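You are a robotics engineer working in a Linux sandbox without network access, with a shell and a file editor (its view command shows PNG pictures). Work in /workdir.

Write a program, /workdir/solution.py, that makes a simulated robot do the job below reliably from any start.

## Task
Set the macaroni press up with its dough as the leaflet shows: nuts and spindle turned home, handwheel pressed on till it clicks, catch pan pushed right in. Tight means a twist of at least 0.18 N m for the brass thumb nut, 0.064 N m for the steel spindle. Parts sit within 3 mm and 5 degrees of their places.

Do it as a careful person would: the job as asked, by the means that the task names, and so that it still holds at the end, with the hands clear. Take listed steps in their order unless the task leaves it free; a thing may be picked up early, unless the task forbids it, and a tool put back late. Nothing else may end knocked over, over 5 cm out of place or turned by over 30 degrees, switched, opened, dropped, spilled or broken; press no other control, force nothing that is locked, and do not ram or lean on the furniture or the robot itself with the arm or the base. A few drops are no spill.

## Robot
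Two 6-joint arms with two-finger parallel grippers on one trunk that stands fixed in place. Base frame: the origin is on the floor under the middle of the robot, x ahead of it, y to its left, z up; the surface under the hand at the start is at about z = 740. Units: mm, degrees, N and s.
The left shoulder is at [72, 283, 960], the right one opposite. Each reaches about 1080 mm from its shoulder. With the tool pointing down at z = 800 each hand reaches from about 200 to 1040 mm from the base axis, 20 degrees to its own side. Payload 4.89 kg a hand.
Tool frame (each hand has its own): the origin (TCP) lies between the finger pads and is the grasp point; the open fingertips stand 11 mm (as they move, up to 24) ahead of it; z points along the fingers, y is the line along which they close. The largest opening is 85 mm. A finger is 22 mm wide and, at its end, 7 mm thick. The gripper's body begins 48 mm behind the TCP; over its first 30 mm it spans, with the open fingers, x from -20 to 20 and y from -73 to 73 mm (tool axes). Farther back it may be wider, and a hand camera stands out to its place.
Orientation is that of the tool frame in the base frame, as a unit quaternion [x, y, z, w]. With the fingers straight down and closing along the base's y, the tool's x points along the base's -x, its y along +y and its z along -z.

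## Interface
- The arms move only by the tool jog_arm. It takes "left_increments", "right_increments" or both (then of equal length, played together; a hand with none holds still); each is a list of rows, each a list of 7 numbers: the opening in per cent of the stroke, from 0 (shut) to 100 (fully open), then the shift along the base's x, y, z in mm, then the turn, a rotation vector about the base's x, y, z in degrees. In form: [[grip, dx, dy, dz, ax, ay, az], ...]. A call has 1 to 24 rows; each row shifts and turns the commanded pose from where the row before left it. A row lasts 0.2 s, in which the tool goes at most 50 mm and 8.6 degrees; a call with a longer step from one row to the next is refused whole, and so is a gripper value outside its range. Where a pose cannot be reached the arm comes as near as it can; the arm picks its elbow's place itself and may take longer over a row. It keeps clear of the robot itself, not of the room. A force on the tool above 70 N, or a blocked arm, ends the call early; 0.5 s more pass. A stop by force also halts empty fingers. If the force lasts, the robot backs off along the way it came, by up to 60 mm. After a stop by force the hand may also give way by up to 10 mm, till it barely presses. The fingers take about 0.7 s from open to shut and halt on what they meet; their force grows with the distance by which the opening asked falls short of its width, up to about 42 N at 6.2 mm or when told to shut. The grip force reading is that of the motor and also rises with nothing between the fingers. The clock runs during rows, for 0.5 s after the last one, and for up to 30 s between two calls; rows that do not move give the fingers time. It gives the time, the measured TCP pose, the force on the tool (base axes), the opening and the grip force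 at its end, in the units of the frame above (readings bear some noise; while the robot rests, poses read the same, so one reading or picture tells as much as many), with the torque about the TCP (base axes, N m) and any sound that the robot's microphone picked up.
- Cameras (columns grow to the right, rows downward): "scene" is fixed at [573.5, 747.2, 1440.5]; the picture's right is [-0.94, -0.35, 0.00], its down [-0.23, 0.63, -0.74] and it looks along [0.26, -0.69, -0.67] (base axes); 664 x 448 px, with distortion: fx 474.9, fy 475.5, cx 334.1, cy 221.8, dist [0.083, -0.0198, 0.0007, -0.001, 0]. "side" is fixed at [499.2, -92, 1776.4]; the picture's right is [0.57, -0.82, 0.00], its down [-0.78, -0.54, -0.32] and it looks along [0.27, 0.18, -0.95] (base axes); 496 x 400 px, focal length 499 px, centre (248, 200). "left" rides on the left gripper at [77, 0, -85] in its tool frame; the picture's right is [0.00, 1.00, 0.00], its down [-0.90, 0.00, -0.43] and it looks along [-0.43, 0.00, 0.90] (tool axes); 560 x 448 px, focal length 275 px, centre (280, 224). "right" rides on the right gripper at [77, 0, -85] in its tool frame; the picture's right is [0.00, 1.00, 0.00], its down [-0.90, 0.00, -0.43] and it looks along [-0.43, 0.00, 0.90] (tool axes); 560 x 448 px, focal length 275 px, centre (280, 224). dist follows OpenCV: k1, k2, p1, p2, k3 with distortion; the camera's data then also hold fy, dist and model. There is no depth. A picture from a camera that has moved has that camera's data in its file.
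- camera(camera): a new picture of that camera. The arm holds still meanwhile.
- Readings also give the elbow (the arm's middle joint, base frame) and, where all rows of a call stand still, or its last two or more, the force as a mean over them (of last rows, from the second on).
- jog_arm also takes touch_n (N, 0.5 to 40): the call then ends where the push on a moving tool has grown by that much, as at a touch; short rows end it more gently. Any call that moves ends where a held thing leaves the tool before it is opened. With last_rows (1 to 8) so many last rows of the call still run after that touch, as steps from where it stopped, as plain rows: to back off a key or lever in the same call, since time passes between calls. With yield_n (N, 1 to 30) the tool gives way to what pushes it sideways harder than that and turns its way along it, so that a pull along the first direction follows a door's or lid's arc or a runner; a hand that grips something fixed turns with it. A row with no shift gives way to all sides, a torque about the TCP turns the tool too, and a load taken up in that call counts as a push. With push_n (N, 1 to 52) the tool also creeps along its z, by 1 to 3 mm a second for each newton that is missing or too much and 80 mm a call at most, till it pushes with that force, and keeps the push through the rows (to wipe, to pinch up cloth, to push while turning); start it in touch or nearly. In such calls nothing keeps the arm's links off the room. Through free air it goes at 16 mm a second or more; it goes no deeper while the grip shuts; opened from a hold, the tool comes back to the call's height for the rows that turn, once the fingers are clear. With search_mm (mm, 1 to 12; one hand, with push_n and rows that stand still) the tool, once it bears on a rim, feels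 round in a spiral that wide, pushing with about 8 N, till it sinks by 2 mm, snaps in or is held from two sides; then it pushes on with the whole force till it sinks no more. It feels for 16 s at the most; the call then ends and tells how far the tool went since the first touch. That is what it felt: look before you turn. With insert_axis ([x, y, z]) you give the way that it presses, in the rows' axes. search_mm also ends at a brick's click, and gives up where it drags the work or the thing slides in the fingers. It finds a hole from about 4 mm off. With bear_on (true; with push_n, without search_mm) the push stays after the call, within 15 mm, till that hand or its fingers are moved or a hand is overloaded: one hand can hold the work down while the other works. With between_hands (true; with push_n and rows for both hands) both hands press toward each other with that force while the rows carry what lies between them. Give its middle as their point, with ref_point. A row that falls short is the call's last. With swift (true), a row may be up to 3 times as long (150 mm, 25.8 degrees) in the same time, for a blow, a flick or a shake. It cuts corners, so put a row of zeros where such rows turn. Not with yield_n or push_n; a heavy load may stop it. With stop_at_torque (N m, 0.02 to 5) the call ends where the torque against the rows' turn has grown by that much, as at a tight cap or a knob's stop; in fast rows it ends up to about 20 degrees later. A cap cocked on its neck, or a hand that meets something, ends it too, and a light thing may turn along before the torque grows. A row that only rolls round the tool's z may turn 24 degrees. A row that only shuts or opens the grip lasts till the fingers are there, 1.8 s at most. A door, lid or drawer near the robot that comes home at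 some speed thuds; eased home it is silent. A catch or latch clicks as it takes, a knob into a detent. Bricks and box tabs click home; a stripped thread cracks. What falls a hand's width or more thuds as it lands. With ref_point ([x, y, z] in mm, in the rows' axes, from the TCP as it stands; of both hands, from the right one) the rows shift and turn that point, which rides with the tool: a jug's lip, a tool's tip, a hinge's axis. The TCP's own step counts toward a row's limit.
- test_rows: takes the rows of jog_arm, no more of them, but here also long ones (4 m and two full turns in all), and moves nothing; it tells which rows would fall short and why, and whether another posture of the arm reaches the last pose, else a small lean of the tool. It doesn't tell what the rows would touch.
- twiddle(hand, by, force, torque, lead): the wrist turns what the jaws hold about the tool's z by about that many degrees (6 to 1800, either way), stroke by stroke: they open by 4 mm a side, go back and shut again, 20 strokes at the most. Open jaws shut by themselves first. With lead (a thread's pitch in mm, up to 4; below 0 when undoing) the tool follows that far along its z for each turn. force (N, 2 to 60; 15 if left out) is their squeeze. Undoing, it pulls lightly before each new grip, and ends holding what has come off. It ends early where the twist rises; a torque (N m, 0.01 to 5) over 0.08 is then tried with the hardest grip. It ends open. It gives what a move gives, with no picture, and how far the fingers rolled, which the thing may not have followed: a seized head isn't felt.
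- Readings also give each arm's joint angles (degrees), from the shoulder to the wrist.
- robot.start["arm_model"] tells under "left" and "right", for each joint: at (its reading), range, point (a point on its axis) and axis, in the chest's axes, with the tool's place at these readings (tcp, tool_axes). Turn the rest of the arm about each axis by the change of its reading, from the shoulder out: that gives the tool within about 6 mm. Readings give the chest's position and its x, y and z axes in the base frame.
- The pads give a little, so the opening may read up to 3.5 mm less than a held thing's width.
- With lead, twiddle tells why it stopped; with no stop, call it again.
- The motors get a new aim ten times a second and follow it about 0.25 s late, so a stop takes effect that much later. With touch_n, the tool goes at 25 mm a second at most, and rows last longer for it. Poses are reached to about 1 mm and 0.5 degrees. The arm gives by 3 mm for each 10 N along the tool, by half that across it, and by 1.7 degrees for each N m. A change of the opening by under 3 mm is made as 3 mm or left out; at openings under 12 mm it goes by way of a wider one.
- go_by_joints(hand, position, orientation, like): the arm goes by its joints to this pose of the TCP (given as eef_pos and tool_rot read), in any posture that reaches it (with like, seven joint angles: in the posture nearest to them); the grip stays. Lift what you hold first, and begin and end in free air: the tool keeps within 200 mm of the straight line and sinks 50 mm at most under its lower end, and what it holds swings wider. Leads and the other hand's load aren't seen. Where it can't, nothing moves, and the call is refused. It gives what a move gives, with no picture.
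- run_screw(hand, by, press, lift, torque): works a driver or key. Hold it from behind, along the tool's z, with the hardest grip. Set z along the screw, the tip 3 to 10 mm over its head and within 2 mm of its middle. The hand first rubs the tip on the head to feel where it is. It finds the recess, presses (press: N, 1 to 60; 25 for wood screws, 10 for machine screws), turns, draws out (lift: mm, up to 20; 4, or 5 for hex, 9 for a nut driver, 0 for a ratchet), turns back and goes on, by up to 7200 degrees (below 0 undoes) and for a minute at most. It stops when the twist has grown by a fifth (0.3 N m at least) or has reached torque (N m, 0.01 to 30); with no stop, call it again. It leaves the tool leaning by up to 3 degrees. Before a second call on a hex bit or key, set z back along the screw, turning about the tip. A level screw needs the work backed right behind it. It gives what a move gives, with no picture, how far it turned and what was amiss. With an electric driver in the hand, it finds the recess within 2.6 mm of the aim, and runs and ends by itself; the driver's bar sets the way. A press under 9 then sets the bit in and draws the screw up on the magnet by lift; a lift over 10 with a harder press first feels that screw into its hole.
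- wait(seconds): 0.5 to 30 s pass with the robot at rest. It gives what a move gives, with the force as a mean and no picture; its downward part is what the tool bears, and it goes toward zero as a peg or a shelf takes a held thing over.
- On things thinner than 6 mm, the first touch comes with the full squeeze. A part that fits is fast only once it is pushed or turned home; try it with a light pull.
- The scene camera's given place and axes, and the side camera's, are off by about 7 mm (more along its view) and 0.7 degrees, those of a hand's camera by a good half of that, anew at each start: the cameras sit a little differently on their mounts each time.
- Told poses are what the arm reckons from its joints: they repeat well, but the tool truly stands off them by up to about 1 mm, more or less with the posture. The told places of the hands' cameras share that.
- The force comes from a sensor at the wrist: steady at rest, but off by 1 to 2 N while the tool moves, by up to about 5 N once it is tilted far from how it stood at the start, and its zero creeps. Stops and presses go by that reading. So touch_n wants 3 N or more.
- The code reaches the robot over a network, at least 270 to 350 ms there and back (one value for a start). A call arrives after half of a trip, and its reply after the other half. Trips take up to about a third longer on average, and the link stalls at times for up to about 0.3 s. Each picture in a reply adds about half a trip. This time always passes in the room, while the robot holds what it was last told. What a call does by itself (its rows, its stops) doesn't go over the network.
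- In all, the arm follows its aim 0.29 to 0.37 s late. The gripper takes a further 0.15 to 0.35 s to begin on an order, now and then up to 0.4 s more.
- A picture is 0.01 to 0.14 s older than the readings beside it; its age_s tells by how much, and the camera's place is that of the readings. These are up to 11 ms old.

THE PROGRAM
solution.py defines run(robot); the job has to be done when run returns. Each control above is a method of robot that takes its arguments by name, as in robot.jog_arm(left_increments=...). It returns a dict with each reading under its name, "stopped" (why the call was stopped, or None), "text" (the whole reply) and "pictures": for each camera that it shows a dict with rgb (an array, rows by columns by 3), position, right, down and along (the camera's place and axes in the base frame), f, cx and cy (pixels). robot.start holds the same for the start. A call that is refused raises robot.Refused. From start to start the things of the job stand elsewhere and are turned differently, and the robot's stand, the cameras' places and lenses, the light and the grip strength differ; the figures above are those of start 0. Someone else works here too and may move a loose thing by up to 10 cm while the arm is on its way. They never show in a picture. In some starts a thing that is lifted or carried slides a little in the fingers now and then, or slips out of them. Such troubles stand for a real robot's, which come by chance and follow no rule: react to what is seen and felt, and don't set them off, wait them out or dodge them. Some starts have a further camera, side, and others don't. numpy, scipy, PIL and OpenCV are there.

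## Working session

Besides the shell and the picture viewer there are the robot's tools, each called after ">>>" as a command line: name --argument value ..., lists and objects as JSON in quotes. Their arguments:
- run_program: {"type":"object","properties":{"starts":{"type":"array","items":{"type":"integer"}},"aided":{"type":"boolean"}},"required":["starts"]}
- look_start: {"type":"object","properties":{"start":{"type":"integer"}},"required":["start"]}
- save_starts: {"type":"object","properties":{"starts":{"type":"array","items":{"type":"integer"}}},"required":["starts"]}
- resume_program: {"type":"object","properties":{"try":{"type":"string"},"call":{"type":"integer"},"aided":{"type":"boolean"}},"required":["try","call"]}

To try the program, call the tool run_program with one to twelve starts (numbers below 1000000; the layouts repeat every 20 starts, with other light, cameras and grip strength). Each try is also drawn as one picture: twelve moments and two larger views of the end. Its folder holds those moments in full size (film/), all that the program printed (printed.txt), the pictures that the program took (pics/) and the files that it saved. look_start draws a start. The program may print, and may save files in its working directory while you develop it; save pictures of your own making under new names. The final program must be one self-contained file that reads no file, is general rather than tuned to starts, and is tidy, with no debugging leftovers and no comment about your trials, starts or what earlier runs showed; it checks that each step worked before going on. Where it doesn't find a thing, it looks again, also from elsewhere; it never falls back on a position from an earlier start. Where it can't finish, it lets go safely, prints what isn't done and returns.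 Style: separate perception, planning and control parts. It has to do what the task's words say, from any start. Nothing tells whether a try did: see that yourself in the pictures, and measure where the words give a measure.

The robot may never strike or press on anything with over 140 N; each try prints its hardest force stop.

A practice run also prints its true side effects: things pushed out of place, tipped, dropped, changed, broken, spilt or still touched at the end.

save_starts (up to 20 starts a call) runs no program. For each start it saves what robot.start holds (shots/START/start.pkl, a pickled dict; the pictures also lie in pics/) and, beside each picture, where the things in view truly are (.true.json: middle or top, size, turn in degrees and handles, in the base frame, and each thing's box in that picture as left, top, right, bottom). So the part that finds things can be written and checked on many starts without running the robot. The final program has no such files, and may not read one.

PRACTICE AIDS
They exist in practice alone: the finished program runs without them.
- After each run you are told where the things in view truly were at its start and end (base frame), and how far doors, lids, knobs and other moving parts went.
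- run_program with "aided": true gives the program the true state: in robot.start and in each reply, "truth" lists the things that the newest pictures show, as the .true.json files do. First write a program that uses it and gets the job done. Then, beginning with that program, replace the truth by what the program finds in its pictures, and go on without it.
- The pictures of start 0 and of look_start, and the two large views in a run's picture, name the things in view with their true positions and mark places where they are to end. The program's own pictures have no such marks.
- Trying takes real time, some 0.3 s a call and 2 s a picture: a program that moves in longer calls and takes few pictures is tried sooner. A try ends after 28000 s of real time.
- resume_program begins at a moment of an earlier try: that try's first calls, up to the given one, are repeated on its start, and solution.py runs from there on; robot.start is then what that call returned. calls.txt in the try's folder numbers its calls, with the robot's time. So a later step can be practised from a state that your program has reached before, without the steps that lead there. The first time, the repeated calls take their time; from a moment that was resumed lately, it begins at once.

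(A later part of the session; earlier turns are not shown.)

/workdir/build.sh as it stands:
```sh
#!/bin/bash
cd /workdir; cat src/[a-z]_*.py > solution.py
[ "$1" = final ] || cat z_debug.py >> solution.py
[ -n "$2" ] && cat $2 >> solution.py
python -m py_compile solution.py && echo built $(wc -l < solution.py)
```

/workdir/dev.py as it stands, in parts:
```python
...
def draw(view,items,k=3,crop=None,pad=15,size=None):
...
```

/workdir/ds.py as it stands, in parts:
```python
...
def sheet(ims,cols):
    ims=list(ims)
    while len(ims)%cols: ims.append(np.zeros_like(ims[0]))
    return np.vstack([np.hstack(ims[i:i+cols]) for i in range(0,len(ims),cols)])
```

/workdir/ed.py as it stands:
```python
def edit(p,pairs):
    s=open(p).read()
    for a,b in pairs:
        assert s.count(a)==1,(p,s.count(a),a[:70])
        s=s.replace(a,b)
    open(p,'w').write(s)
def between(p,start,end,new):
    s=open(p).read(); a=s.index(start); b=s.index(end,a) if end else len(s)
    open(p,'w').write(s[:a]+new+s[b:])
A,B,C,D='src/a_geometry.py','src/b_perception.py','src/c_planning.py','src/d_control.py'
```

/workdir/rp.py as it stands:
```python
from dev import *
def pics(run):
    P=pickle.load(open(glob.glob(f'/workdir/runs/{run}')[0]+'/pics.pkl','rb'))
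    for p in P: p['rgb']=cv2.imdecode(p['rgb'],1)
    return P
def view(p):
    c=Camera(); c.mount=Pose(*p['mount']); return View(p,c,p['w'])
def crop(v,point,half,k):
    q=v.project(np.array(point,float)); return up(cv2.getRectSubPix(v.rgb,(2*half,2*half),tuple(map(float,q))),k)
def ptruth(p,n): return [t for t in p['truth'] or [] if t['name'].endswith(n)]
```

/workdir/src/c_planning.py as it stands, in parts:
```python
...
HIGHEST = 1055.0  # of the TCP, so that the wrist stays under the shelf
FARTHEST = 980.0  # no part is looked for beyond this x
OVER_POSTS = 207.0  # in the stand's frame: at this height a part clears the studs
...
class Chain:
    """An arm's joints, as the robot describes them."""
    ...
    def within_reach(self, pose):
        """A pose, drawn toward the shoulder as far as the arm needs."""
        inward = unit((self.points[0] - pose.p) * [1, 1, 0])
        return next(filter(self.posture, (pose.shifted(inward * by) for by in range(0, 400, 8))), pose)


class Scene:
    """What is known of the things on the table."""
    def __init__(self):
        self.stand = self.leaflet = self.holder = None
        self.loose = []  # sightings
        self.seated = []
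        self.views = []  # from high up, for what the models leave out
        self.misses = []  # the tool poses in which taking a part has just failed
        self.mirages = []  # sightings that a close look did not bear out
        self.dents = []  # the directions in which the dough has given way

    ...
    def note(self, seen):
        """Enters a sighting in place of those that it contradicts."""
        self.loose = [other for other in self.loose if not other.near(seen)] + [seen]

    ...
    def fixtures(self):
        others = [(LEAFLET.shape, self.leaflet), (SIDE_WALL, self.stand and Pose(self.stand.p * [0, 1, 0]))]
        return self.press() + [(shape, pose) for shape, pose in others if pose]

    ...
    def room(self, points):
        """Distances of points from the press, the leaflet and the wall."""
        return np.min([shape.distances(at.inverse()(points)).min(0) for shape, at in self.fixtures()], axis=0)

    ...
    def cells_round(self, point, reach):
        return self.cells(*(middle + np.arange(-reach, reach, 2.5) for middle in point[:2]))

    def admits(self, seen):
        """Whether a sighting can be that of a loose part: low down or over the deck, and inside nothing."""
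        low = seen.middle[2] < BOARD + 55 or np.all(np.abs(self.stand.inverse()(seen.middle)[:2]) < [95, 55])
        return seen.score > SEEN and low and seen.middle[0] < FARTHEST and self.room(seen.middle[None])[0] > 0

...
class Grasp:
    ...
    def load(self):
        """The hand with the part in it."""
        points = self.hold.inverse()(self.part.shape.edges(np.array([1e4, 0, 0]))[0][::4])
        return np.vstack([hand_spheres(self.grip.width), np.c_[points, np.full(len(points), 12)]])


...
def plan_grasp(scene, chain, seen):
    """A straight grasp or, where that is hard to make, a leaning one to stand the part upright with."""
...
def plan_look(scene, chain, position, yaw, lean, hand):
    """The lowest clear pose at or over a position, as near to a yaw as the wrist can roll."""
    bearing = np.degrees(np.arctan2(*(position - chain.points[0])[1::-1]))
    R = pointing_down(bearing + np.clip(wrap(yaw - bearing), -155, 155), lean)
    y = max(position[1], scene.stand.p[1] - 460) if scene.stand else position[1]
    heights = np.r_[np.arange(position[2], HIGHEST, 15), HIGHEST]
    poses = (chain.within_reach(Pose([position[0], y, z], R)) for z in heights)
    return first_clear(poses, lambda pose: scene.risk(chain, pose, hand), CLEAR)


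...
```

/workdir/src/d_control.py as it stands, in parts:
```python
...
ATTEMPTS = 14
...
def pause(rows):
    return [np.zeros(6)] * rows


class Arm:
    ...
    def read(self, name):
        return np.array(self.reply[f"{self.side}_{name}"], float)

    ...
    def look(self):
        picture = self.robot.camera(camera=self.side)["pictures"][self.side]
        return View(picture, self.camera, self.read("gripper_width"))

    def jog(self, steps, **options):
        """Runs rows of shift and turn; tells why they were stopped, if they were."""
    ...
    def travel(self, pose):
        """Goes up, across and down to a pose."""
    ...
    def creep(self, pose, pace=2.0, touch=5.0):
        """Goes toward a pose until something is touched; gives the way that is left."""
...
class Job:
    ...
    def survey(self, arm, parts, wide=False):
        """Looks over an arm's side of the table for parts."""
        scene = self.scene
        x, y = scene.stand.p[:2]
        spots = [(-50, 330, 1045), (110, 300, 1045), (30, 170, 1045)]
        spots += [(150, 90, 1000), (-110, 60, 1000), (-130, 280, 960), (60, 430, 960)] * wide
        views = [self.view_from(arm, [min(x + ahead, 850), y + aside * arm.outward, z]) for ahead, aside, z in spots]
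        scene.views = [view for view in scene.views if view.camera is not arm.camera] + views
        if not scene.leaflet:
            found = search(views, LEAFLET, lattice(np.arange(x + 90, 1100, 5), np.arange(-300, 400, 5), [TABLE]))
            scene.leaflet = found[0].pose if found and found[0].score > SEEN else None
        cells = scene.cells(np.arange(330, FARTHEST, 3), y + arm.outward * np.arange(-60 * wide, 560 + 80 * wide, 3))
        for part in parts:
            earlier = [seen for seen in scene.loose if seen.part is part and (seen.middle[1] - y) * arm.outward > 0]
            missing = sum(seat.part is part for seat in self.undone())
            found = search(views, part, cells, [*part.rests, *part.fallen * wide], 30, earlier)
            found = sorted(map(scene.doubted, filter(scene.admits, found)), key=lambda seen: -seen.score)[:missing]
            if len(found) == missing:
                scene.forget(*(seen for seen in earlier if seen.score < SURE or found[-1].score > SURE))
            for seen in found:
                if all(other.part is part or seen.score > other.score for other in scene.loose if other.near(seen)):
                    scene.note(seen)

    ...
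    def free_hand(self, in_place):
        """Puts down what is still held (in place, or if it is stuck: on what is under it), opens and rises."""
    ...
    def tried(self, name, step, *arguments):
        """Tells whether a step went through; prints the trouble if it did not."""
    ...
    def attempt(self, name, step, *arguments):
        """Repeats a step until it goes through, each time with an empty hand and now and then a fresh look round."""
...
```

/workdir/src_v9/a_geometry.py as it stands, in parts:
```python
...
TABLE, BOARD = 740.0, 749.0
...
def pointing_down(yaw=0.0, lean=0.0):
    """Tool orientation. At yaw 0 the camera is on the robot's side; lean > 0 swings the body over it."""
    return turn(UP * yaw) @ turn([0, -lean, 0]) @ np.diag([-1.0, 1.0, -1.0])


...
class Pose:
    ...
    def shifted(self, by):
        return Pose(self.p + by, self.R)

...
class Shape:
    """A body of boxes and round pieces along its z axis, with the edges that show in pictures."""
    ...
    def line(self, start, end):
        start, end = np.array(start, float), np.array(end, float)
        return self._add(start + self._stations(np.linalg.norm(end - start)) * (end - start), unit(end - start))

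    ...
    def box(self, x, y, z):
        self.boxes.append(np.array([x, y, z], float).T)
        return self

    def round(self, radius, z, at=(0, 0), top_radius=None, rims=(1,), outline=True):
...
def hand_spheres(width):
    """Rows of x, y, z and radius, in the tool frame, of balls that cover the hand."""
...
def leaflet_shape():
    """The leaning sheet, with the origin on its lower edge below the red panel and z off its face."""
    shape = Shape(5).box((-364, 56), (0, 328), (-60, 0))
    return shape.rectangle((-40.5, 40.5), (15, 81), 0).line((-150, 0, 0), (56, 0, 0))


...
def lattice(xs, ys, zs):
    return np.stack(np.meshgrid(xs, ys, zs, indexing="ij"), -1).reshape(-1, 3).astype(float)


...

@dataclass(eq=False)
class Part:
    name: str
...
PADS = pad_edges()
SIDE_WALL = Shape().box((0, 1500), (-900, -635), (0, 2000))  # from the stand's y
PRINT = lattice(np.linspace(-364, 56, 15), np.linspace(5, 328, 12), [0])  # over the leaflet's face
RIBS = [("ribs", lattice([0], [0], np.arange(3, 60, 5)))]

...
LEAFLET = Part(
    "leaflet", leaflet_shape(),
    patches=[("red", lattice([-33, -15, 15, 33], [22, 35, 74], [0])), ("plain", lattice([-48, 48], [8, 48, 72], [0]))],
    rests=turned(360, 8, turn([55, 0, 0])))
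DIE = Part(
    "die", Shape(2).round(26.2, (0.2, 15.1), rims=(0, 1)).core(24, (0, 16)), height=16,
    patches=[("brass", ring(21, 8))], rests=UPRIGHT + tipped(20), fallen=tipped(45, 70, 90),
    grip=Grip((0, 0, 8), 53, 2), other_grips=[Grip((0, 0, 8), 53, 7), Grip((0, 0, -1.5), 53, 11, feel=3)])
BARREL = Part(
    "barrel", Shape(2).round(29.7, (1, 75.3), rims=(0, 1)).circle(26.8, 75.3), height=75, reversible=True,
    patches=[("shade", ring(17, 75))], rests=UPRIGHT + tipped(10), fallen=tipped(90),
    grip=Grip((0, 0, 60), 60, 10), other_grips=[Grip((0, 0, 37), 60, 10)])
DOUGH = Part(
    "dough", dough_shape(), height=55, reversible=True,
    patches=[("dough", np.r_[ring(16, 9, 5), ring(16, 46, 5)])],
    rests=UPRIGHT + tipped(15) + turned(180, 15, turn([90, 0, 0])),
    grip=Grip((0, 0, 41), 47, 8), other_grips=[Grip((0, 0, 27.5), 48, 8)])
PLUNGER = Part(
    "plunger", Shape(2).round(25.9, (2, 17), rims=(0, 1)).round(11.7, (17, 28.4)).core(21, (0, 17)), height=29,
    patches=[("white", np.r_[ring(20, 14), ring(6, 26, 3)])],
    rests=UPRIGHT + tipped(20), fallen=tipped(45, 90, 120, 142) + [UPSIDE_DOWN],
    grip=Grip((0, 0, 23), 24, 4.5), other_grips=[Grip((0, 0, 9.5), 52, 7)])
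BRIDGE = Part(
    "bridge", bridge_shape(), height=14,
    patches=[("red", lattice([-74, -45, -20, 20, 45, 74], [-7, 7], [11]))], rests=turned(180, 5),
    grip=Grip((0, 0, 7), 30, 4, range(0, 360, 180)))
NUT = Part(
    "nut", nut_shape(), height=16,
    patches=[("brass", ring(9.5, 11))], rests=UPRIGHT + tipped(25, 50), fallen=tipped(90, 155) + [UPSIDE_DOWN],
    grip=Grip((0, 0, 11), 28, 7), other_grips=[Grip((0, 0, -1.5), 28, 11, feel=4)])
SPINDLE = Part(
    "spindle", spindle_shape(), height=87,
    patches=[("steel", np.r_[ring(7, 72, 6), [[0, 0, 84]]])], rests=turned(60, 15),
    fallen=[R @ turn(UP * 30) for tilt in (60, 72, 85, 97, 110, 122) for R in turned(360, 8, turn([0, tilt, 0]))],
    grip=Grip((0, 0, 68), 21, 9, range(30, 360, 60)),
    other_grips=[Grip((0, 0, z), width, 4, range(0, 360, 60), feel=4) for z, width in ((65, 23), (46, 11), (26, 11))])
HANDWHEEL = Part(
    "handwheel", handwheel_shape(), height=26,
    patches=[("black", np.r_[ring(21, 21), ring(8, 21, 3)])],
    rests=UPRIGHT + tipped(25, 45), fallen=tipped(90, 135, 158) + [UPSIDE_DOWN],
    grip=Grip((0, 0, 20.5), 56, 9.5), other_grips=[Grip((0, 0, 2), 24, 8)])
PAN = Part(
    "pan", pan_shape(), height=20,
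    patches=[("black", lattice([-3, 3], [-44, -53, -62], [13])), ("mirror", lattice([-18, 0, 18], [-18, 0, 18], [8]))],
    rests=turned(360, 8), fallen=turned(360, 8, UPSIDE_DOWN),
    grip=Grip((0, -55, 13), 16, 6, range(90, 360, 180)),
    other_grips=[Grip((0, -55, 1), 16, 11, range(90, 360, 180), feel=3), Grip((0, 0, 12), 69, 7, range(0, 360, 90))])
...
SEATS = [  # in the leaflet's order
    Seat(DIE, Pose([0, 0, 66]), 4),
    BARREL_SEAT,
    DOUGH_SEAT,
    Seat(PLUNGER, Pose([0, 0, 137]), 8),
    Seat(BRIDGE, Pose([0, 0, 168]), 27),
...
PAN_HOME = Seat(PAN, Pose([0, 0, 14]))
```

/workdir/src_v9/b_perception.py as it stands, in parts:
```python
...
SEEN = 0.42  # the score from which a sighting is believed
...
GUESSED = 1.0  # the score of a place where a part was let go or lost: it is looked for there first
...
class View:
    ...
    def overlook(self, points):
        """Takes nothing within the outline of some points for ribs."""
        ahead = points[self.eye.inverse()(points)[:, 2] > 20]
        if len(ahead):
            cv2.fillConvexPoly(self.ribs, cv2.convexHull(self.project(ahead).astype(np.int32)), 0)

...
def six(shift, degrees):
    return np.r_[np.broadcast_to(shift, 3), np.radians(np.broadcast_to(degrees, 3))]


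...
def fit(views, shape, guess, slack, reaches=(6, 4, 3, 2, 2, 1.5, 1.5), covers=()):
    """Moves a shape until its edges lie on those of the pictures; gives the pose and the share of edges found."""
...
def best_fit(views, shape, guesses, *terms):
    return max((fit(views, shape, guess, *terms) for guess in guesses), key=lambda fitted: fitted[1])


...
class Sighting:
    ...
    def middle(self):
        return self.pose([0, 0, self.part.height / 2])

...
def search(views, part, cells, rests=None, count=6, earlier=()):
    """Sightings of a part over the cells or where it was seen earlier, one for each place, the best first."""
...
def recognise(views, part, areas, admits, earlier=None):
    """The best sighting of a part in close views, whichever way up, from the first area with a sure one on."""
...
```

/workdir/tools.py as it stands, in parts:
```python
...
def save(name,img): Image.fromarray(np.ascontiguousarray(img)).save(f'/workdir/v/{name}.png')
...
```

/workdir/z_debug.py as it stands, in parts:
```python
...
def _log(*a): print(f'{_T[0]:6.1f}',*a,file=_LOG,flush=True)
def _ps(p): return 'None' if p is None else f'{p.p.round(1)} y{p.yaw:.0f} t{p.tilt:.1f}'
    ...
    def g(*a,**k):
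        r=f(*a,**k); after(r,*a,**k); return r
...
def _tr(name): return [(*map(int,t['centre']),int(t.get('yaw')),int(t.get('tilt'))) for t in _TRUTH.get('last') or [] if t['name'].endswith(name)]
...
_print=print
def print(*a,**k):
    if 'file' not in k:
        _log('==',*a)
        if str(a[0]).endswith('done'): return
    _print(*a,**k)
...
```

View /workdir/v/a.png

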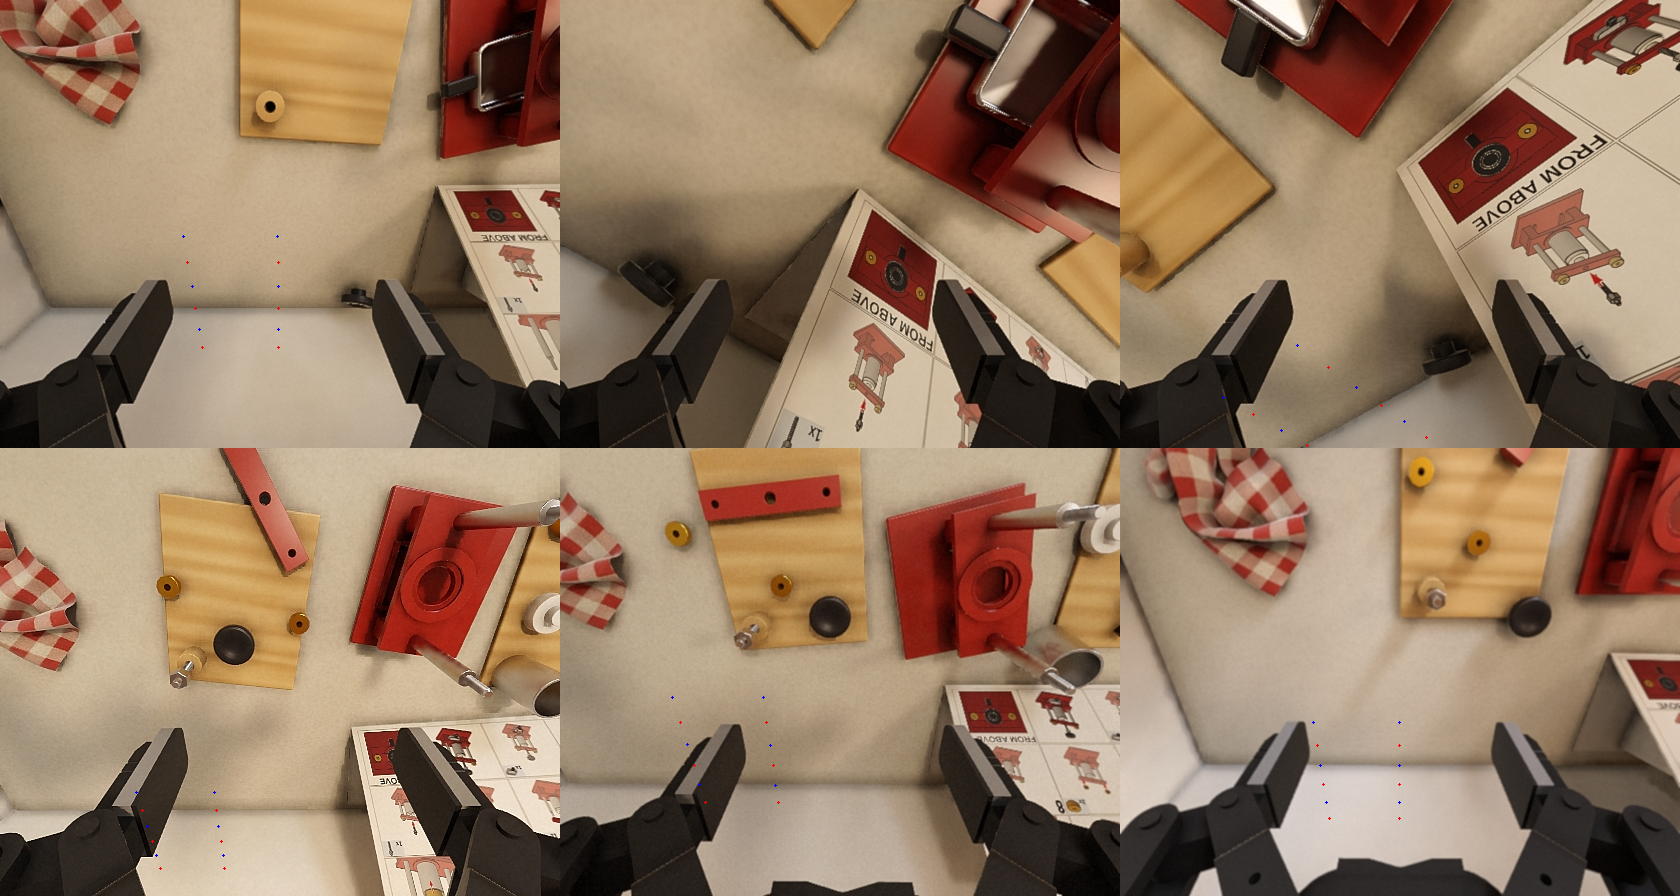

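```bash
cd /workdir && python - <<'E'
from ed import *
edit(A,[
('''SIDE_WALL = Shape().box((0, 1500), (-900, -635), (0, 2000))  # from the stand's y
''','''SIDE_WALL = Shape().box((0, 1500), (-900, -635), (0, 2000))  # from the stand's y
BACK_WALL = Shape(8).box((0, 500), (-900, 900), (0, 1000)).line((0, -520, 0), (0, -140, 0))  # with the edge at its foot
''')])
edit(B,[
('''@dataclass(eq=False)
class Sighting:''','''def find_wall(views, stand):
    """The pose of the wall behind the stand; None if the views do not show its foot."""
    guesses = [Pose(stand.p + [behind, 0, 0]) for behind in range(240, 600, 8)]
    pose, support = best_fit(views, BACK_WALL, guesses, six([6, 0.01, 0.01], 0.01), (4, 3, 2))
    return pose if support > SEEN else None


@dataclass(eq=False)
class Sighting:''')])
edit(C,[
('''FARTHEST = 980.0  # no part is looked for beyond this x''','''FARTHEST = 1130.0  # no part is looked for beyond this x'''),
('''self.stand = self.leaflet = self.holder = None''','''self.stand = self.leaflet = self.wall = self.holder = None'''),
('''        others = [(LEAFLET.shape, self.leaflet), (SIDE_WALL, self.stand and Pose(self.stand.p * [0, 1, 0]))]
''','''        side = self.stand and Pose(self.stand.p * [0, 1, 0])
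        others = [(LEAFLET.shape, self.leaflet), (BACK_WALL, self.wall), (SIDE_WALL, side)]
'''),
('''from the press, the leaflet and the wall."""''','''from the press, the leaflet and the walls."""'''),
('''    y = max(position[1], scene.stand.p[1] - 460) if scene.stand else position[1]
''','''    x = min(position[0], scene.wall.p[0] - 150) if scene.wall else position[0]
    y = max(position[1], scene.stand.p[1] - 460) if scene.stand else position[1]
'''),
('''Pose([position[0], y, z], R)''','''Pose([x, y, z], R)'''),
])
edit(D,[
('''        if not scene.leaflet:
            found = search(''','''        if arm is self.right and not scene.wall:
            scene.wall = find_wall(views, scene.stand)
        if not scene.leaflet:
            found = search('''),
])
E
echo "_wrap(G,'find_wall',lambda r,*a:_log(' wall',_ps(r)))" > /tmp/w.txt; sed -i "/^_wrap(G,'plan_pan_turn'/r /tmp/w.txt" z_debug.py
cat > t104.py <<'E'
from rp import *
import sys,re,time
runs=sorted(f.split('/')[1] for f in glob.glob('runs/03[789]_*/log.txt'))[int(sys.argv[1])::2]
for run in runs:
    P=pics(run); L=open(f'runs/{run}/log.txt').read()
    idx=eval(re.search(r'search bridge (\[[\d, ]+\])',L)[1]); vs=[view(P[i]) for i in idx]; st=Pose(*P[idx[0]]['stand']); t=time.time()
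    F=sorted([fit(vs,BACK_WALL,Pose(st.p+[b,0,0]),six([6,.01,.01],.01),(4,3,2)) for b in range(240,600,8)],key=lambda f:-f[1])
    o=next(f for f in F if abs(f[0].p[0]-F[0][0].p[0])>15)
    print(run,'stand %.0f wall %.1f %.2f other %.0f %.2f  t%.1f'%(st.p[0],F[0][0].p[0],F[0][1],o[0].p[0],o[1],time.time()-t))
E
(OMP_NUM_THREADS=1 python t104.py 0 > /tmp/a0.txt 2>&1 &  OMP_NUM_THREADS=1 python t104.py 1 > /tmp/a1.txt 2>&1; wait); sort /tmp/a0.txt /tmp/a1.txt
```

```text
037_start300 stand 722 wall 1146.6 0.86 other 1116 0.28  t0.2
037_start301 stand 596 wall 996.9 0.87 other 970 0.26  t0.2
037_start302 stand 686 wall 1094.8 0.73 other 1068 0.34  t0.2
037_start303 stand 699 wall 1099.6 0.80 other 1115 0.44  t0.2
037_start304 stand 672 wall 1097.7 0.84 other 1113 0.42  t0.2
037_start305 stand 675 wall 1048.6 0.56 other 1033 0.36  t0.2
037_start306 stand 637 wall 1052.3 0.43 other 1034 0.35  t0.2
037_start307 stand 607 wall 1048.2 0.76 other 1022 0.28  t0.2
037_start308 stand 681 wall 1048.6 0.50 other 1020 0.27  t0.2
037_start309 stand 659 wall 1046.0 0.89 other 1024 0.27  t0.2
038_start310 stand 632 wall 1047.9 0.85 other 1020 0.24  t0.2
038_start311 stand 678 wall 1115.0 0.44 other 1085 0.34  t0.2
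038_start312 stand 656 wall 1094.4 0.73 other 1110 0.56  t0.2
038_start313 stand 626 wall 1051.4 0.54 other 1025 0.24  t0.2
038_start314 stand 650 wall 1094.7 0.80 other 1078 0.38  t0.2
038_start315 stand 605 wall 1098.8 0.62 other 1081 0.48  t0.1
038_start316 stand 551 wall 1012.3 0.54 other 984 0.45  t0.2
038_start317 stand 712 wall 1097.6 0.92 other 1071 0.30  t0.2
038_start318 stand 764 wall 1151.5 0.67 other 1135 0.41  t0.1
038_start319 stand 800 wall 1147.2 0.91 other 1124 0.27  t0.1
039_start330 stand 632 wall 1049.5 0.69 other 1034 0.37  t0.1
039_start331 stand 677 wall 1098.8 0.58 other 1081 0.29  t0.2
039_start332 stand 659 wall 1100.1 0.63 other 1084 0.46  t0.2
039_start333 stand 623 wall 1046.0 0.73 other 1030 0.42  t0.2
039_start334 stand 651 wall 1110.7 0.57 other 1078 0.40  t0.2
039_start335 stand 606 wall 1099.7 0.95 other 1115 0.51  t0.1
039_start336 stand 551 wall 997.7 0.78 other 972 0.41  t0.2
039_start337 stand 711 wall 1098.0 0.78 other 1066 0.24  t0.2
039_start338 stand 763 wall 1147.5 0.63 other 1120 0.26  t0.2
039_start339 stand 800 wall 1147.5 0.88 other 1131 0.37  t0.1
```

```bash
cd /workdir && sed -i 's/return pose if support > SEEN else None/return pose if support > 0.35 else None/' src/b_perception.py && cat x_slip.py; echo ------; cat x_drop2.py; echo -----; cat x_step.py; grep -n -E " (121[0-9]|122[0-9])" runs/039_start337/calls.txt | head -12; grep calibrate runs/039_start337/log.txt
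```

```text
_move=Arm.move; _DROPS={}; _RNG=[]
def _slipmove(self,steps):
    if not _RNG and self.scene.stand: _RNG.append(np.random.default_rng(int(abs(self.scene.stand.p[0])*1e4)))
    g=self.grasp
    if g and len(steps)>12 and g.part.name in _PARTS and _DROPS.get(g.part.name,0)<_MOST and _RNG[0].random()<_P:
        _DROPS[g.part.name]=_DROPS.get(g.part.name,0)+1
        _move(self,steps[:int(_RNG[0].integers(3,min(len(steps)-3,22)))])
        keep=self.opening; self.opening=min(OPEN,self.read('gripper_width')+8); self.jog(pause(1)); self.look()
        _log('FORCED DROP',g.part.name,_ps(self.pose),_tr(g.part.name))
        self.opening=keep; self.jog(pause(1))
        raise Setback('forced drop')
    _move(self,steps)
Arm.move=_slipmove
_PARTS=['die','barrel','plunger','bridge','nut','spindle','handwheel','pan','dough']; _MOST=1; _P=0.5
------

def _assemble(self):
    self.attempt("right side", self.get_to_know, self.right, [BRIDGE, NUT, SPINDLE, HANDWHEEL])
    self.attempt("left side", self.get_to_know, self.left, [DIE, BARREL, DOUGH, PLUNGER, PAN])
    rng=np.random.default_rng(int(abs(self.scene.stand.p[0])*1000))
    by={s.part.name:s for s in [*SEATS,PAN_HOME]}
    for name in _PLAN:
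        seat=by[name]
        for cycle in range(_CYCLES+1):
            if _T[0]>_LIMIT: return
            t0=_T[0]
            if not self.tried('TEST',self.attempt,name,self.fetch,seat):
                _print('RESULT',name,cycle,'FAILED'); _log('RESULT',name,cycle,'FAILED'); self.tried('x',self.free_hand,True); break
            arm=self.busy; arm.look()
            _log('RESULT',name,cycle,f'{_T[0]-t0:.0f}s',_tr(name))
            if cycle==_CYCLES:
                self.tried('x',self.free_hand,False); break
            R=turn(unit([*rng.normal(size=2),0])*(rng.uniform(30,50) if name=='nut' else rng.uniform(0,_TILT))) @ arm.pose.R
            self.tried('drop',arm.glide,arm.pose.shifted(UP*rng.uniform(90,220)),30)
            if arm.chain.posture(Pose(arm.pose.p,R)): self.tried('drop',arm.glide,Pose(arm.pose.p,R),30)
            arm.opening=arm.read('gripper_width')+8; arm.jog(pause(1))
            _log('DROP',name,_ps(arm.pose))
            self.free_hand(False)
Job.assemble=_assemble
_CYCLES,_LIMIT,_TILT=4,2300,5; ATTEMPTS=8
_PLAN=['spindle','nut','pan']
-----

def run(robot):
    T=[0]
    def go(o,dz=0,n=1,**k):
        r=robot.jog_arm(left_increments=[[100*o/85,0,0,dz,0,0,0]]*n,**k); d=r['time_s']-T[0]; T[0]=r['time_s']; return d,r['left_gripper_width'],r['left_finger_force']
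    for step in (2.2,3.05,3.3,3.6,4,4.5,5,6,8):
        out=[];mv=[]
        for i in range(4):
            go(62); go(48); d,w,f=go(48-step); out.append(f'{d:.1f}/{w}')
        for i in range(4):
            go(62); go(48); d,w,f=go(48-step,dz=(-1)**i*1.0); w2=go(48-step)[1]; mv.append(f'{d:.1f}/{w}>{w2}')
        _print(step,' '.join(out),'| moving',' '.join(mv))
483:483 1210.6 s jog_arm
484:484 1211.0 s camera
485:485 1214.8 s jog_arm
486:486 1216.2 s jog_arm
487:487 1218.6 s jog_arm
488:488 1220.9 s jog_arm
489:489 1225.3 s jog_arm
490:490 1226.7 s jog_arm
491:491 1229.2 s jog_arm
492:492 1229.5 s camera
  21.4  calibrate [711.3 -11.  739.9] y12 t0.0 0.76 [-0.03  3.66  4.57  0.14 -0.03  0.15]
  56.6  calibrate [711.4 -10.1 738.7] y12 t0.1 0.74 [ 3.12  1.07 -2.48  0.07 -0.03  0.25]
```

```bash
cd /workdir && head -c 1500 x_c.py; echo; echo ....; head -c 1200 x_fall.py; ls shots | head -30
```

```text
CENTRED=1.9

....

_WAYS=[(34,61),(31,46.9),(31,49.5),(14,61)]
def run(robot):
    try:
        job=Job(robot); scene=job.scene
        job.attempt("left side", job.get_to_know, job.left, [DIE, BARREL, DOUGH, PLUNGER, PAN])
        job.attempt("die", job.put_in, SEATS[0])
        seat=SEATS[2]; got={}
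        def first():
            got['arm']=job.fetch(seat); got['tool']=job.bring(got['arm'],seat)
        job.attempt('dough',first)
        arm,tool=got['arm'],got['tool']; home=tool.shifted(-UP*seat.rest)
        def where():
            arm.look(); t=[t for t in _TRUTH['last'] if t['name'].endswith('dough')][0]
            return np.array(t['centre']),t['tilt']
        out=[]
        for k in range(20):
            height,width=_WAYS[k%len(_WAYS)]
            arm.glide(home.shifted(UP*height),8)
            a,ta=where(); at=arm.pose; ff=arm.grip_force()
            arm.opening=width; arm.jog(pause(4)); w=arm.read('gripper_width')
            b,tb=where()
            d=(b-a)@at.R
            _log('FALL',k%len(_WAYS),f'h{a[2]-849:.0f} ff{ff:.1f} w{w} tilt {ta} {tb} z{b[2]:.0f} d {d[0]:.1f} {d[1]:.1f}')
            out.append(f'{k%len(_WAYS)}:{np.hypot(*d[:2]):.1f}')
0
1
10
11
12
13
14
15
16
17
18
19
2
3
4
5
6
7
8
9
```

```bash
cd /workdir && cat > t105.py <<'E'
from rp import *
import time
P=pics('039_start337'); start=pickle.load(open('shots/17/start.pkl','rb'))
chain=Chain(start,'right')
sc=Scene(); sc.stand=Pose(*P[113]['stand']); sc.seated=SEATS[:8]
vs=[view(P[i]) for i in (5,6,7)]; x,y=sc.stand.p[:2]
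idx=[113,114,115]; vs=[view(P[i]) for i in idx]; sc.views=vs
sc.wall=find_wall(vs,sc.stand); print(sc.wall.p)
sc.leaflet=search(vs, LEAFLET, lattice(np.arange(x + 90, 1100, 5), np.arange(-300, 400, 5), [TABLE]))[0].pose; print(sc.leaflet.p)
for v in vs: v.overlook(sc.leaflet(PRINT))
cells=sc.cells(np.arange(330,FARTHEST,3),y-np.arange(-60,640,3)); part=HANDWHEEL
f=search(vs,part,cells,[*part.rests,*part.fallen],30); print([(round(s.score,2),s.middle.round(),round(s.pose.tilt),sc.admits(s)) for s in f[:3]])
cv=[view(P[i]) for i in (109,110)]
s=recognise(cv,part,[sc.cells_round(f[0].middle,r) for r in (40,150)],sc.admits,f[0]); print(s.score,s.middle,s.pose.tilt,s.pose.axis)
sc.note(s); t=time.time(); c,g=plan_grasp(sc,chain,s); print(c,g and (g.grip,g.lean,g.tool.p,g.tool.axis),time.time()-t)
for yaw in (-40,40): print(plan_look(sc,chain,np.r_[s.middle[:2],892],yaw,0,hand_spheres(95)).p)
save('a',sheet([draw(v,[(part.shape,s.pose)],k=3,size=400) for v in cv+vs[1:2]],3))
E
OMP_NUM_THREADS=1 python t105.py
```

```text
[1097.72  -11.19  739.8 ]
[865.69 -17.68 740.17]
[(np.float64(0.64), array([1057., -177.,  759.]), 49, np.True_), (np.float64(0.49), array([728.,  15., 824.]), 45, np.True_), (np.float64(0.46), array([1064.,   38.,  777.]), 99, np.True_)]
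0.45511754285689726 [1057.82 -176.56  756.48] 49.459699573882155 [ 0.73 -0.22  0.65]
1.449756653899142 (Grip(middle=(0, 0, 20.5), width=56, depth=9.5, spins=range(0, 360, 15), feel=0), 90, array([1056.43, -178.49,  768.93]), array([ 0.67,  0.03, -0.74])) 3.2190425395965576
[ 924.57 -182.91  892.  ]
[ 924.57 -182.91  892.  ]
```

```bash
cd /workdir && python - <<'E'
from ed import *
edit(A,[('''    """The leaning sheet, with the origin on its lower edge below the red panel and z off its face."""
    shape = Shape(5).box((-364, 56), (0, 328), (-60, 0))''','''    """The leaning sheet and the space under it, with the origin on its lower edge below the red panel."""
    shape = Shape(5).box((-364, 56), (0, 328), (-300, 0))''')])
E
OMP_NUM_THREADS=1 python t105.py
cat > x_wall.py <<'E'

def _assemble(self):
    self.attempt("right side", self.get_to_know, self.right, [BRIDGE, NUT, SPINDLE, HANDWHEEL])
    self.attempt("left side", self.get_to_know, self.left, [DIE, BARREL, DOUGH, PLUNGER, PAN])
    sc=self.scene
    rng=np.random.default_rng(int(abs(sc.stand.p[0])*1000))
    by={s.part.name:s for s in [*SEATS,PAN_HOME]}
    for name in _PLAN:
        seat=by[name]
        for cycle in range(_CYCLES+1):
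            if _T[0]>_LIMIT: return
            t0=_T[0]
            if not self.tried('TEST',self.attempt,name,self.fetch,seat):
                _print('RESULT',name,cycle,'FAILED',_tr(name)); _log('RESULT',name,cycle,'FAILED'); self.tried('x',self.free_hand,True); break
            arm=self.busy; arm.look()
            _log('RESULT',name,cycle,f'{_T[0]-t0:.0f}s',_tr(name))
            if cycle: _print('RESULT',name,cycle,f'{_T[0]-t0:.0f}s')
            if cycle==_CYCLES:
                self.tried('x',self.free_hand,False); break
            at=sc.stand.p[1]-rng.uniform(170,380) if arm is self.right else sc.stand.p[1]+rng.uniform(450,520)
            goal=Pose([sc.wall.p[0]-rng.uniform(42,70),at,795+25*(name in('spindle','barrel'))],pointing_down(0,rng.uniform(35,48)))
            goal=arm.chain.within_reach(goal)
            def go():
                arm.travel(goal.shifted(-goal.axis*70)); arm.creep(goal,4)
            self.tried('drop',go)
            arm.opening=arm.read('gripper_width')+8; arm.jog(pause(1)); arm.look()
            _log('DROP',name,_ps(arm.pose),_tr(name),sc.wall.p[0])
            self.free_hand(False); sc.loose=[s for s in sc.loose if s.score<GUESSED]
            if name=='nut': sc.loose=[s for s in sc.loose if s.part is not NUT]; sc.note(Sighting(NUT,Pose([*arm.pose.p[:2],BOARD]),GUESSED))
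Job.assemble=_assemble
_CYCLES,_LIMIT=2,1700; ATTEMPTS=6
_PLAN=['handwheel','nut','plunger']
E
./build.sh debug x_wall.py
```

```text
[1097.72  -11.19  739.8 ]
[865.69 -17.68 740.17]
[(np.float64(0.64), array([1057., -177.,  759.]), 49, np.True_), (np.float64(0.49), array([728.,  15., 824.]), 45, np.True_), (np.float64(0.43), array([1036., -176.,  767.]), 18, np.True_)]
0.45511754285689726 [1057.82 -176.56  756.48] 49.459699573882155 [ 0.73 -0.22  0.65]
1.449756653899142 (Grip(middle=(0, 0, 20.5), width=56, depth=9.5, spins=range(0, 360, 15), feel=0), 90, array([1056.43, -178.49,  768.93]), array([ 0.67,  0.03, -0.74])) 3.323770046234131
[ 924.57 -182.91  892.  ]
[ 924.57 -182.91  892.  ]
built 2138
```

View /workdir/v/a.png

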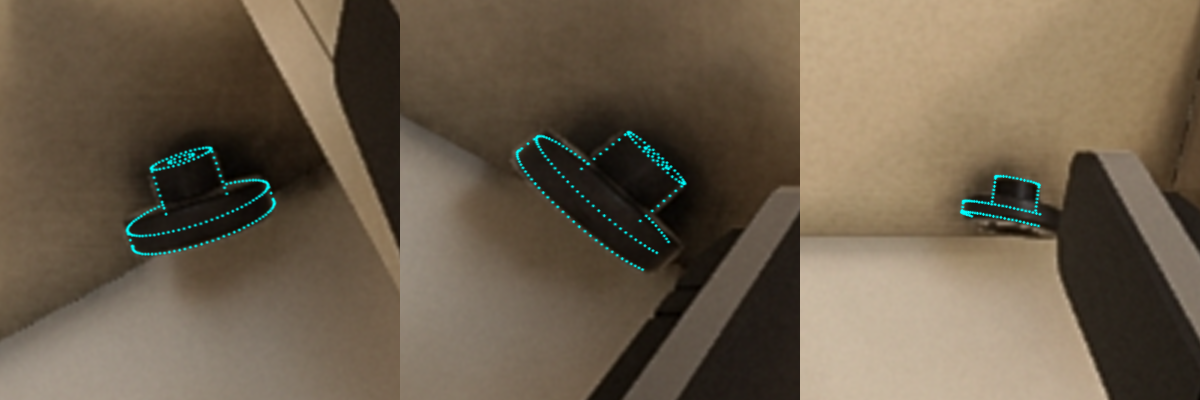

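>>> run_program --starts '[301,307,317,313]' --aided true

```text
start 301: the program ran to its end; ended at 1025 s after 416 calls; force stops 0; side effects: none; picture: runs/040_start301/film.png
truly, at the start (base frame, mm): red press stand middle [593.0, -23.0, 837.0], turned -7.0 degrees; brass macaroni die middle [491.0, 165.0, 757.0], turned 83.0 degrees; steel barrel middle [668.0, 176.0, 786.0], turned -95.0 degrees; pasta dough middle [494.0, 260.0, 776.0], turned 179.0 degrees; white plunger middle [586.0, 184.0, 763.0], turned -95.0 degrees; red press bridge middle [501.0, -274.0, 756.0], turned -78.0 degrees; steel catch pan middle [637.0, 291.0, 759.0], turned 49.0 degrees; brass thumb nut middle [551.0, -159.0, 752.0], turned -114.0 degrees; brass thumb nut middle [552.0, -280.0, 757.0], turned 72.0 degrees; steel spindle middle [679.0, -293.0, 792.0], turned -78.0 degrees; black handwheel middle [669.0, -216.0, 762.0], turned 43.0 degrees; dough board middle [588.0, 229.0, 744.0], turned -95.0 degrees; fittings board middle [589.0, -256.0, 759.0], turned -78.0 degrees; blue t-shirt middle [598.0, 554.0, 784.0], its own corners (two of the hem, then the upper outer ends) [[709.0, 558.0, 743.0], [595.0, 555.0, 741.0], [698.0, 625.0, 741.0], [673.0, 495.0, 741.0]], the middle of its top edge [475.0, 586.0, 743.0], 12% lying open; press leaflet middle [849.0, 148.0, 873.0], turned -96.0 degrees; pasta basket middle [725.0, 389.0, 1472.0], turned -90.0 degrees
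truly, at the end (base frame, mm): red press stand middle [593.0, -23.0, 837.0], turned -7.0 degrees; brass macaroni die middle [491.0, 165.0, 757.0], turned 83.0 degrees; steel barrel middle [668.0, 176.0, 786.0], turned -95.0 degrees; pasta dough middle [494.0, 260.0, 776.0], turned 179.0 degrees; white plunger middle [796.0, 532.0, 754.0], turned -65.0 degrees; red press bridge middle [501.0, -274.0, 756.0], turned -78.0 degrees; steel catch pan middle [637.0, 291.0, 759.0], turned 49.0 degrees; brass thumb nut middle [630.0, -421.0, 748.0], turned 157.0 degrees; brass thumb nut middle [800.0, -212.0, 774.0], turned 98.0 degrees; steel spindle middle [679.0, -293.0, 792.0], turned -78.0 degrees; black handwheel middle [796.0, -207.0, 753.0], turned -118.0 degrees; blue t-shirt middle [598.0, 554.0, 784.0], its own corners (two of the hem, then the upper outer ends) [[709.0, 558.0, 743.0], [595.0, 555.0, 741.0], [698.0, 625.0, 741.0], [673.0, 495.0, 741.0]], the middle of its top edge [475.0, 586.0, 743.0], 12% lying open; red napkin middle [569.0, -559.0, 758.0], its own corners [[564.0, -644.0, 741.0], [482.0, -525.0, 741.0], [512.0, -513.0, 741.0], [668.0, -526.0, 741.0]], 29% lying open; fittings board middle [590.0, -256.0, 759.0], turned -78.0 degrees; dough board middle [588.0, 229.0, 744.0], turned -95.0 degrees
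RESULT handwheel 1 98s
RESULT handwheel 2 99s
RESULT nut 1 31s
drop: stopped in row 5 (right hand): the held thing left the tool; the commanded pose is now the measured one
nut: it is not where it was
RESULT nut 2 207s
RESULT plunger 1 124s
RESULT plunger 2 122s
x: it slipped out

start 307: the program ran to its end; ended at 1198 s after 472 calls; force stops 0; side effects: none; picture: runs/040_start307/film.png
truly, at the start (base frame, mm): red press stand middle [597.0, -29.0, 837.0], turned -149.0 degrees; brass macaroni die middle [522.0, 177.0, 756.0], turned -124.0 degrees; steel barrel middle [730.0, 165.0, 786.0], turned -93.0 degrees; pasta dough middle [507.0, 311.0, 771.0], turned 2.0 degrees; white plunger middle [595.0, 261.0, 763.0], turned -93.0 degrees; red press bridge middle [544.0, -262.0, 756.0], turned -90.0 degrees; steel catch pan middle [690.0, 268.0, 759.0], turned -93.0 degrees; brass thumb nut middle [650.0, -263.0, 757.0], turned 178.0 degrees; brass thumb nut middle [603.0, -308.0, 757.0], turned -174.0 degrees; steel spindle middle [713.0, -317.0, 792.0], turned -90.0 degrees; black handwheel middle [732.0, -226.0, 762.0], turned 151.0 degrees; dough board middle [647.0, 215.0, 744.0], turned -93.0 degrees; fittings board middle [634.0, -262.0, 759.0], turned -90.0 degrees; press leaflet middle [912.0, 142.0, 873.0], turned -86.0 degrees; blue t-shirt middle [648.0, 554.0, 784.0], its own corners (two of the hem, then the upper outer ends) [[759.0, 558.0, 743.0], [645.0, 555.0, 741.0], [748.0, 625.0, 741.0], [723.0, 495.0, 741.0]], the middle of its top edge [525.0, 586.0, 743.0], 12% lying open
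truly, at the end (base frame, mm): red press stand middle [597.0, -29.0, 837.0], turned -149.0 degrees; brass macaroni die middle [522.0, 177.0, 756.0], turned -124.0 degrees; steel barrel middle [730.0, 165.0, 786.0], turned -93.0 degrees; pasta dough middle [507.0, 312.0, 771.0], turned 2.0 degrees; white plunger middle [796.0, 474.0, 754.0], turned -4.0 degrees; red press bridge middle [544.0, -262.0, 756.0], turned -90.0 degrees; steel catch pan middle [690.0, 268.0, 759.0], turned -93.0 degrees; brass thumb nut middle [794.0, -443.0, 774.0], turned 137.0 degrees; brass thumb nut middle [735.0, -472.0, 748.0], turned 161.0 degrees; steel spindle middle [713.0, -317.0, 792.0], turned -90.0 degrees; black handwheel middle [795.0, -449.0, 753.0], turned 127.0 degrees; blue t-shirt middle [647.0, 554.0, 784.0], its own corners (two of the hem, then the upper outer ends) [[759.0, 558.0, 743.0], [645.0, 555.0, 741.0], [748.0, 625.0, 741.0], [723.0, 495.0, 741.0]], the middle of its top edge [525.0, 586.0, 743.0], 12% lying open; red napkin middle [619.0, -559.0, 758.0], its own corners [[614.0, -644.0, 741.0], [532.0, -525.0, 741.0], [562.0, -513.0, 741.0], [718.0, -526.0, 741.0]], 29% lying open; fittings board middle [634.0, -262.0, 759.0], turned -90.0 degrees; dough board middle [647.0, 215.0, 744.0], turned -93.0 degrees
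RESULT handwheel 1 103s
RESULT handwheel 2 101s
nut: it is not where it was
RESULT nut 1 159s
RESULT nut 2 227s
RESULT plunger 1 122s
RESULT plunger 2 121s

start 317: the program ran to its end; ended at 1048 s after 416 calls; force stops 0; side effects: none; picture: runs/040_start317/film.png
truly, at the start (base frame, mm): red press stand middle [715.0, -30.0, 837.0], turned 12.0 degrees; brass macaroni die middle [573.0, 139.0, 757.0], turned -84.0 degrees; steel barrel middle [776.0, 158.0, 786.0], turned -91.0 degrees; pasta dough middle [603.0, 237.0, 776.0], turned -58.0 degrees; white plunger middle [693.0, 159.0, 763.0], turned -91.0 degrees; red press bridge middle [592.0, -253.0, 756.0], turned -94.0 degrees; steel catch pan middle [721.0, 304.0, 758.0], turned -7.0 degrees; brass thumb nut middle [691.0, -175.0, 757.0], turned 167.0 degrees; brass thumb nut middle [660.0, -343.0, 757.0], turned 177.0 degrees; steel spindle middle [758.0, -319.0, 792.0], turned -94.0 degrees; black handwheel middle [759.0, -259.0, 762.0], turned 79.0 degrees; fittings board middle [682.0, -259.0, 759.0], turned -94.0 degrees; dough board middle [692.0, 204.0, 744.0], turned -91.0 degrees; red napkin middle [669.0, -558.0, 758.0], its own corners [[664.0, -643.0, 741.0], [583.0, -525.0, 741.0], [612.0, -513.0, 741.0], [769.0, -525.0, 741.0]], 29% lying open
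truly, at the end (base frame, mm): red press stand middle [715.0, -30.0, 837.0], turned 12.0 degrees; brass macaroni die middle [573.0, 139.0, 757.0], turned -84.0 degrees; steel barrel middle [776.0, 158.0, 786.0], turned -91.0 degrees; pasta dough middle [603.0, 237.0, 776.0], turned -58.0 degrees; white plunger middle [795.0, 427.0, 754.0], turned -94.0 degrees; red press bridge middle [592.0, -253.0, 756.0], turned -94.0 degrees; steel catch pan middle [721.0, 304.0, 758.0], turned -7.0 degrees; brass thumb nut middle [790.0, -466.0, 748.0], turned -102.0 degrees; brass thumb nut middle [660.0, -343.0, 757.0], turned 177.0 degrees; steel spindle middle [758.0, -319.0, 792.0], turned -94.0 degrees; black handwheel middle [736.0, -456.0, 753.0], turned -9.0 degrees; blue t-shirt middle [697.0, 555.0, 784.0], its own corners (two of the hem, then the upper outer ends) [[809.0, 558.0, 743.0], [695.0, 555.0, 741.0], [797.0, 626.0, 741.0], [773.0, 495.0, 741.0]], the middle of its top edge [574.0, 586.0, 743.0], 12% lying open; red napkin middle [669.0, -558.0, 758.0], its own corners [[664.0, -643.0, 741.0], [583.0, -525.0, 741.0], [612.0, -513.0, 741.0], [769.0, -525.0, 741.0]], 29% lying open; fittings board middle [682.0, -259.0, 759.0], turned -94.0 degrees; dough board middle [692.0, 204.0, 744.0], turned -91.0 degrees
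RESULT handwheel 1 106s
RESULT handwheel 2 105s
RESULT nut 1 95s
RESULT nut 2 93s
RESULT plunger 1 120s
plunger: it was moved
RESULT plunger 2 160s

start 313: the program ran to its end; ended at 1256 s after 488 calls; force stops 0; side effects: none; picture: runs/040_start313/film.png
truly, at the start (base frame, mm): red press stand middle [621.0, 33.0, 837.0], turned -168.0 degrees; brass macaroni die middle [548.0, 230.0, 757.0], turned -92.0 degrees; steel barrel middle [740.0, 226.0, 786.0], turned -64.0 degrees; pasta dough middle [531.0, 323.0, 776.0], turned -17.0 degrees; white plunger middle [622.0, 212.0, 763.0], turned 29.0 degrees; red press bridge middle [550.0, -210.0, 756.0], turned -90.0 degrees; steel catch pan middle [667.0, 351.0, 759.0], turned -133.0 degrees; brass thumb nut middle [637.0, -181.0, 757.0], turned 2.0 degrees; brass thumb nut middle [610.0, -340.0, 748.0], turned 52.0 degrees; steel spindle middle [720.0, -265.0, 792.0], turned -90.0 degrees; black handwheel middle [689.0, -116.0, 762.0], turned 76.0 degrees; fittings board middle [640.0, -210.0, 759.0], turned -90.0 degrees; dough board middle [629.0, 272.0, 744.0], turned -92.0 degrees; blue t-shirt middle [648.0, 604.0, 784.0], its own corners (two of the hem, then the upper outer ends) [[759.0, 608.0, 743.0], [645.0, 605.0, 741.0], [748.0, 675.0, 741.0], [723.0, 545.0, 741.0]], the middle of its top edge [525.0, 636.0, 743.0], 12% lying open; press leaflet middle [908.0, 208.0, 873.0], turned -93.0 degrees; red napkin middle [619.0, -509.0, 758.0], its own corners [[614.0, -594.0, 741.0], [532.0, -475.0, 741.0], [562.0, -463.0, 741.0], [718.0, -476.0, 741.0]], 29% lying open
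truly, at the end (base frame, mm): red press stand middle [621.0, 33.0, 837.0], turned -168.0 degrees; brass macaroni die middle [548.0, 230.0, 757.0], turned -92.0 degrees; steel barrel middle [740.0, 226.0, 786.0], turned -64.0 degrees; pasta dough middle [531.0, 323.0, 776.0], turned -17.0 degrees; white plunger middle [735.0, 466.0, 754.0], turned 135.0 degrees; red press bridge middle [550.0, -210.0, 756.0], turned -90.0 degrees; steel catch pan middle [667.0, 351.0, 759.0], turned -133.0 degrees; brass thumb nut middle [644.0, -361.0, 748.0], turned 2.0 degrees; brass thumb nut middle [794.0, -393.0, 774.0], turned -58.0 degrees; steel spindle middle [720.0, -265.0, 792.0], turned -90.0 degrees; black handwheel middle [791.0, -389.0, 753.0], turned 6.0 degrees; red napkin middle [619.0, -509.0, 758.0], its own corners [[614.0, -594.0, 741.0], [532.0, -475.0, 741.0], [562.0, -463.0, 741.0], [718.0, -476.0, 741.0]], 29% lying open; blue t-shirt middle [647.0, 605.0, 782.0], its own corners (two of the hem, then the upper outer ends) [[759.0, 608.0, 742.0], [645.0, 605.0, 741.0], [745.0, 680.0, 741.0], [723.0, 545.0, 741.0]], the middle of its top edge [524.0, 636.0, 743.0], 12% lying open; dough board middle [629.0, 272.0, 744.0], turned -92.0 degrees; fittings board middle [640.0, -210.0, 759.0], turned -90.0 degrees
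RESULT handwheel 1 132s
handwheel: stopped in row 6 (right hand): the held thing left the tool; the commanded pose is now the measured one
RESULT handwheel 2 180s
RESULT nut 1 160s
nut: it is not where it was
RESULT nut 2 167s
RESULT plunger 1 123s
RESULT plunger 2 124s
```

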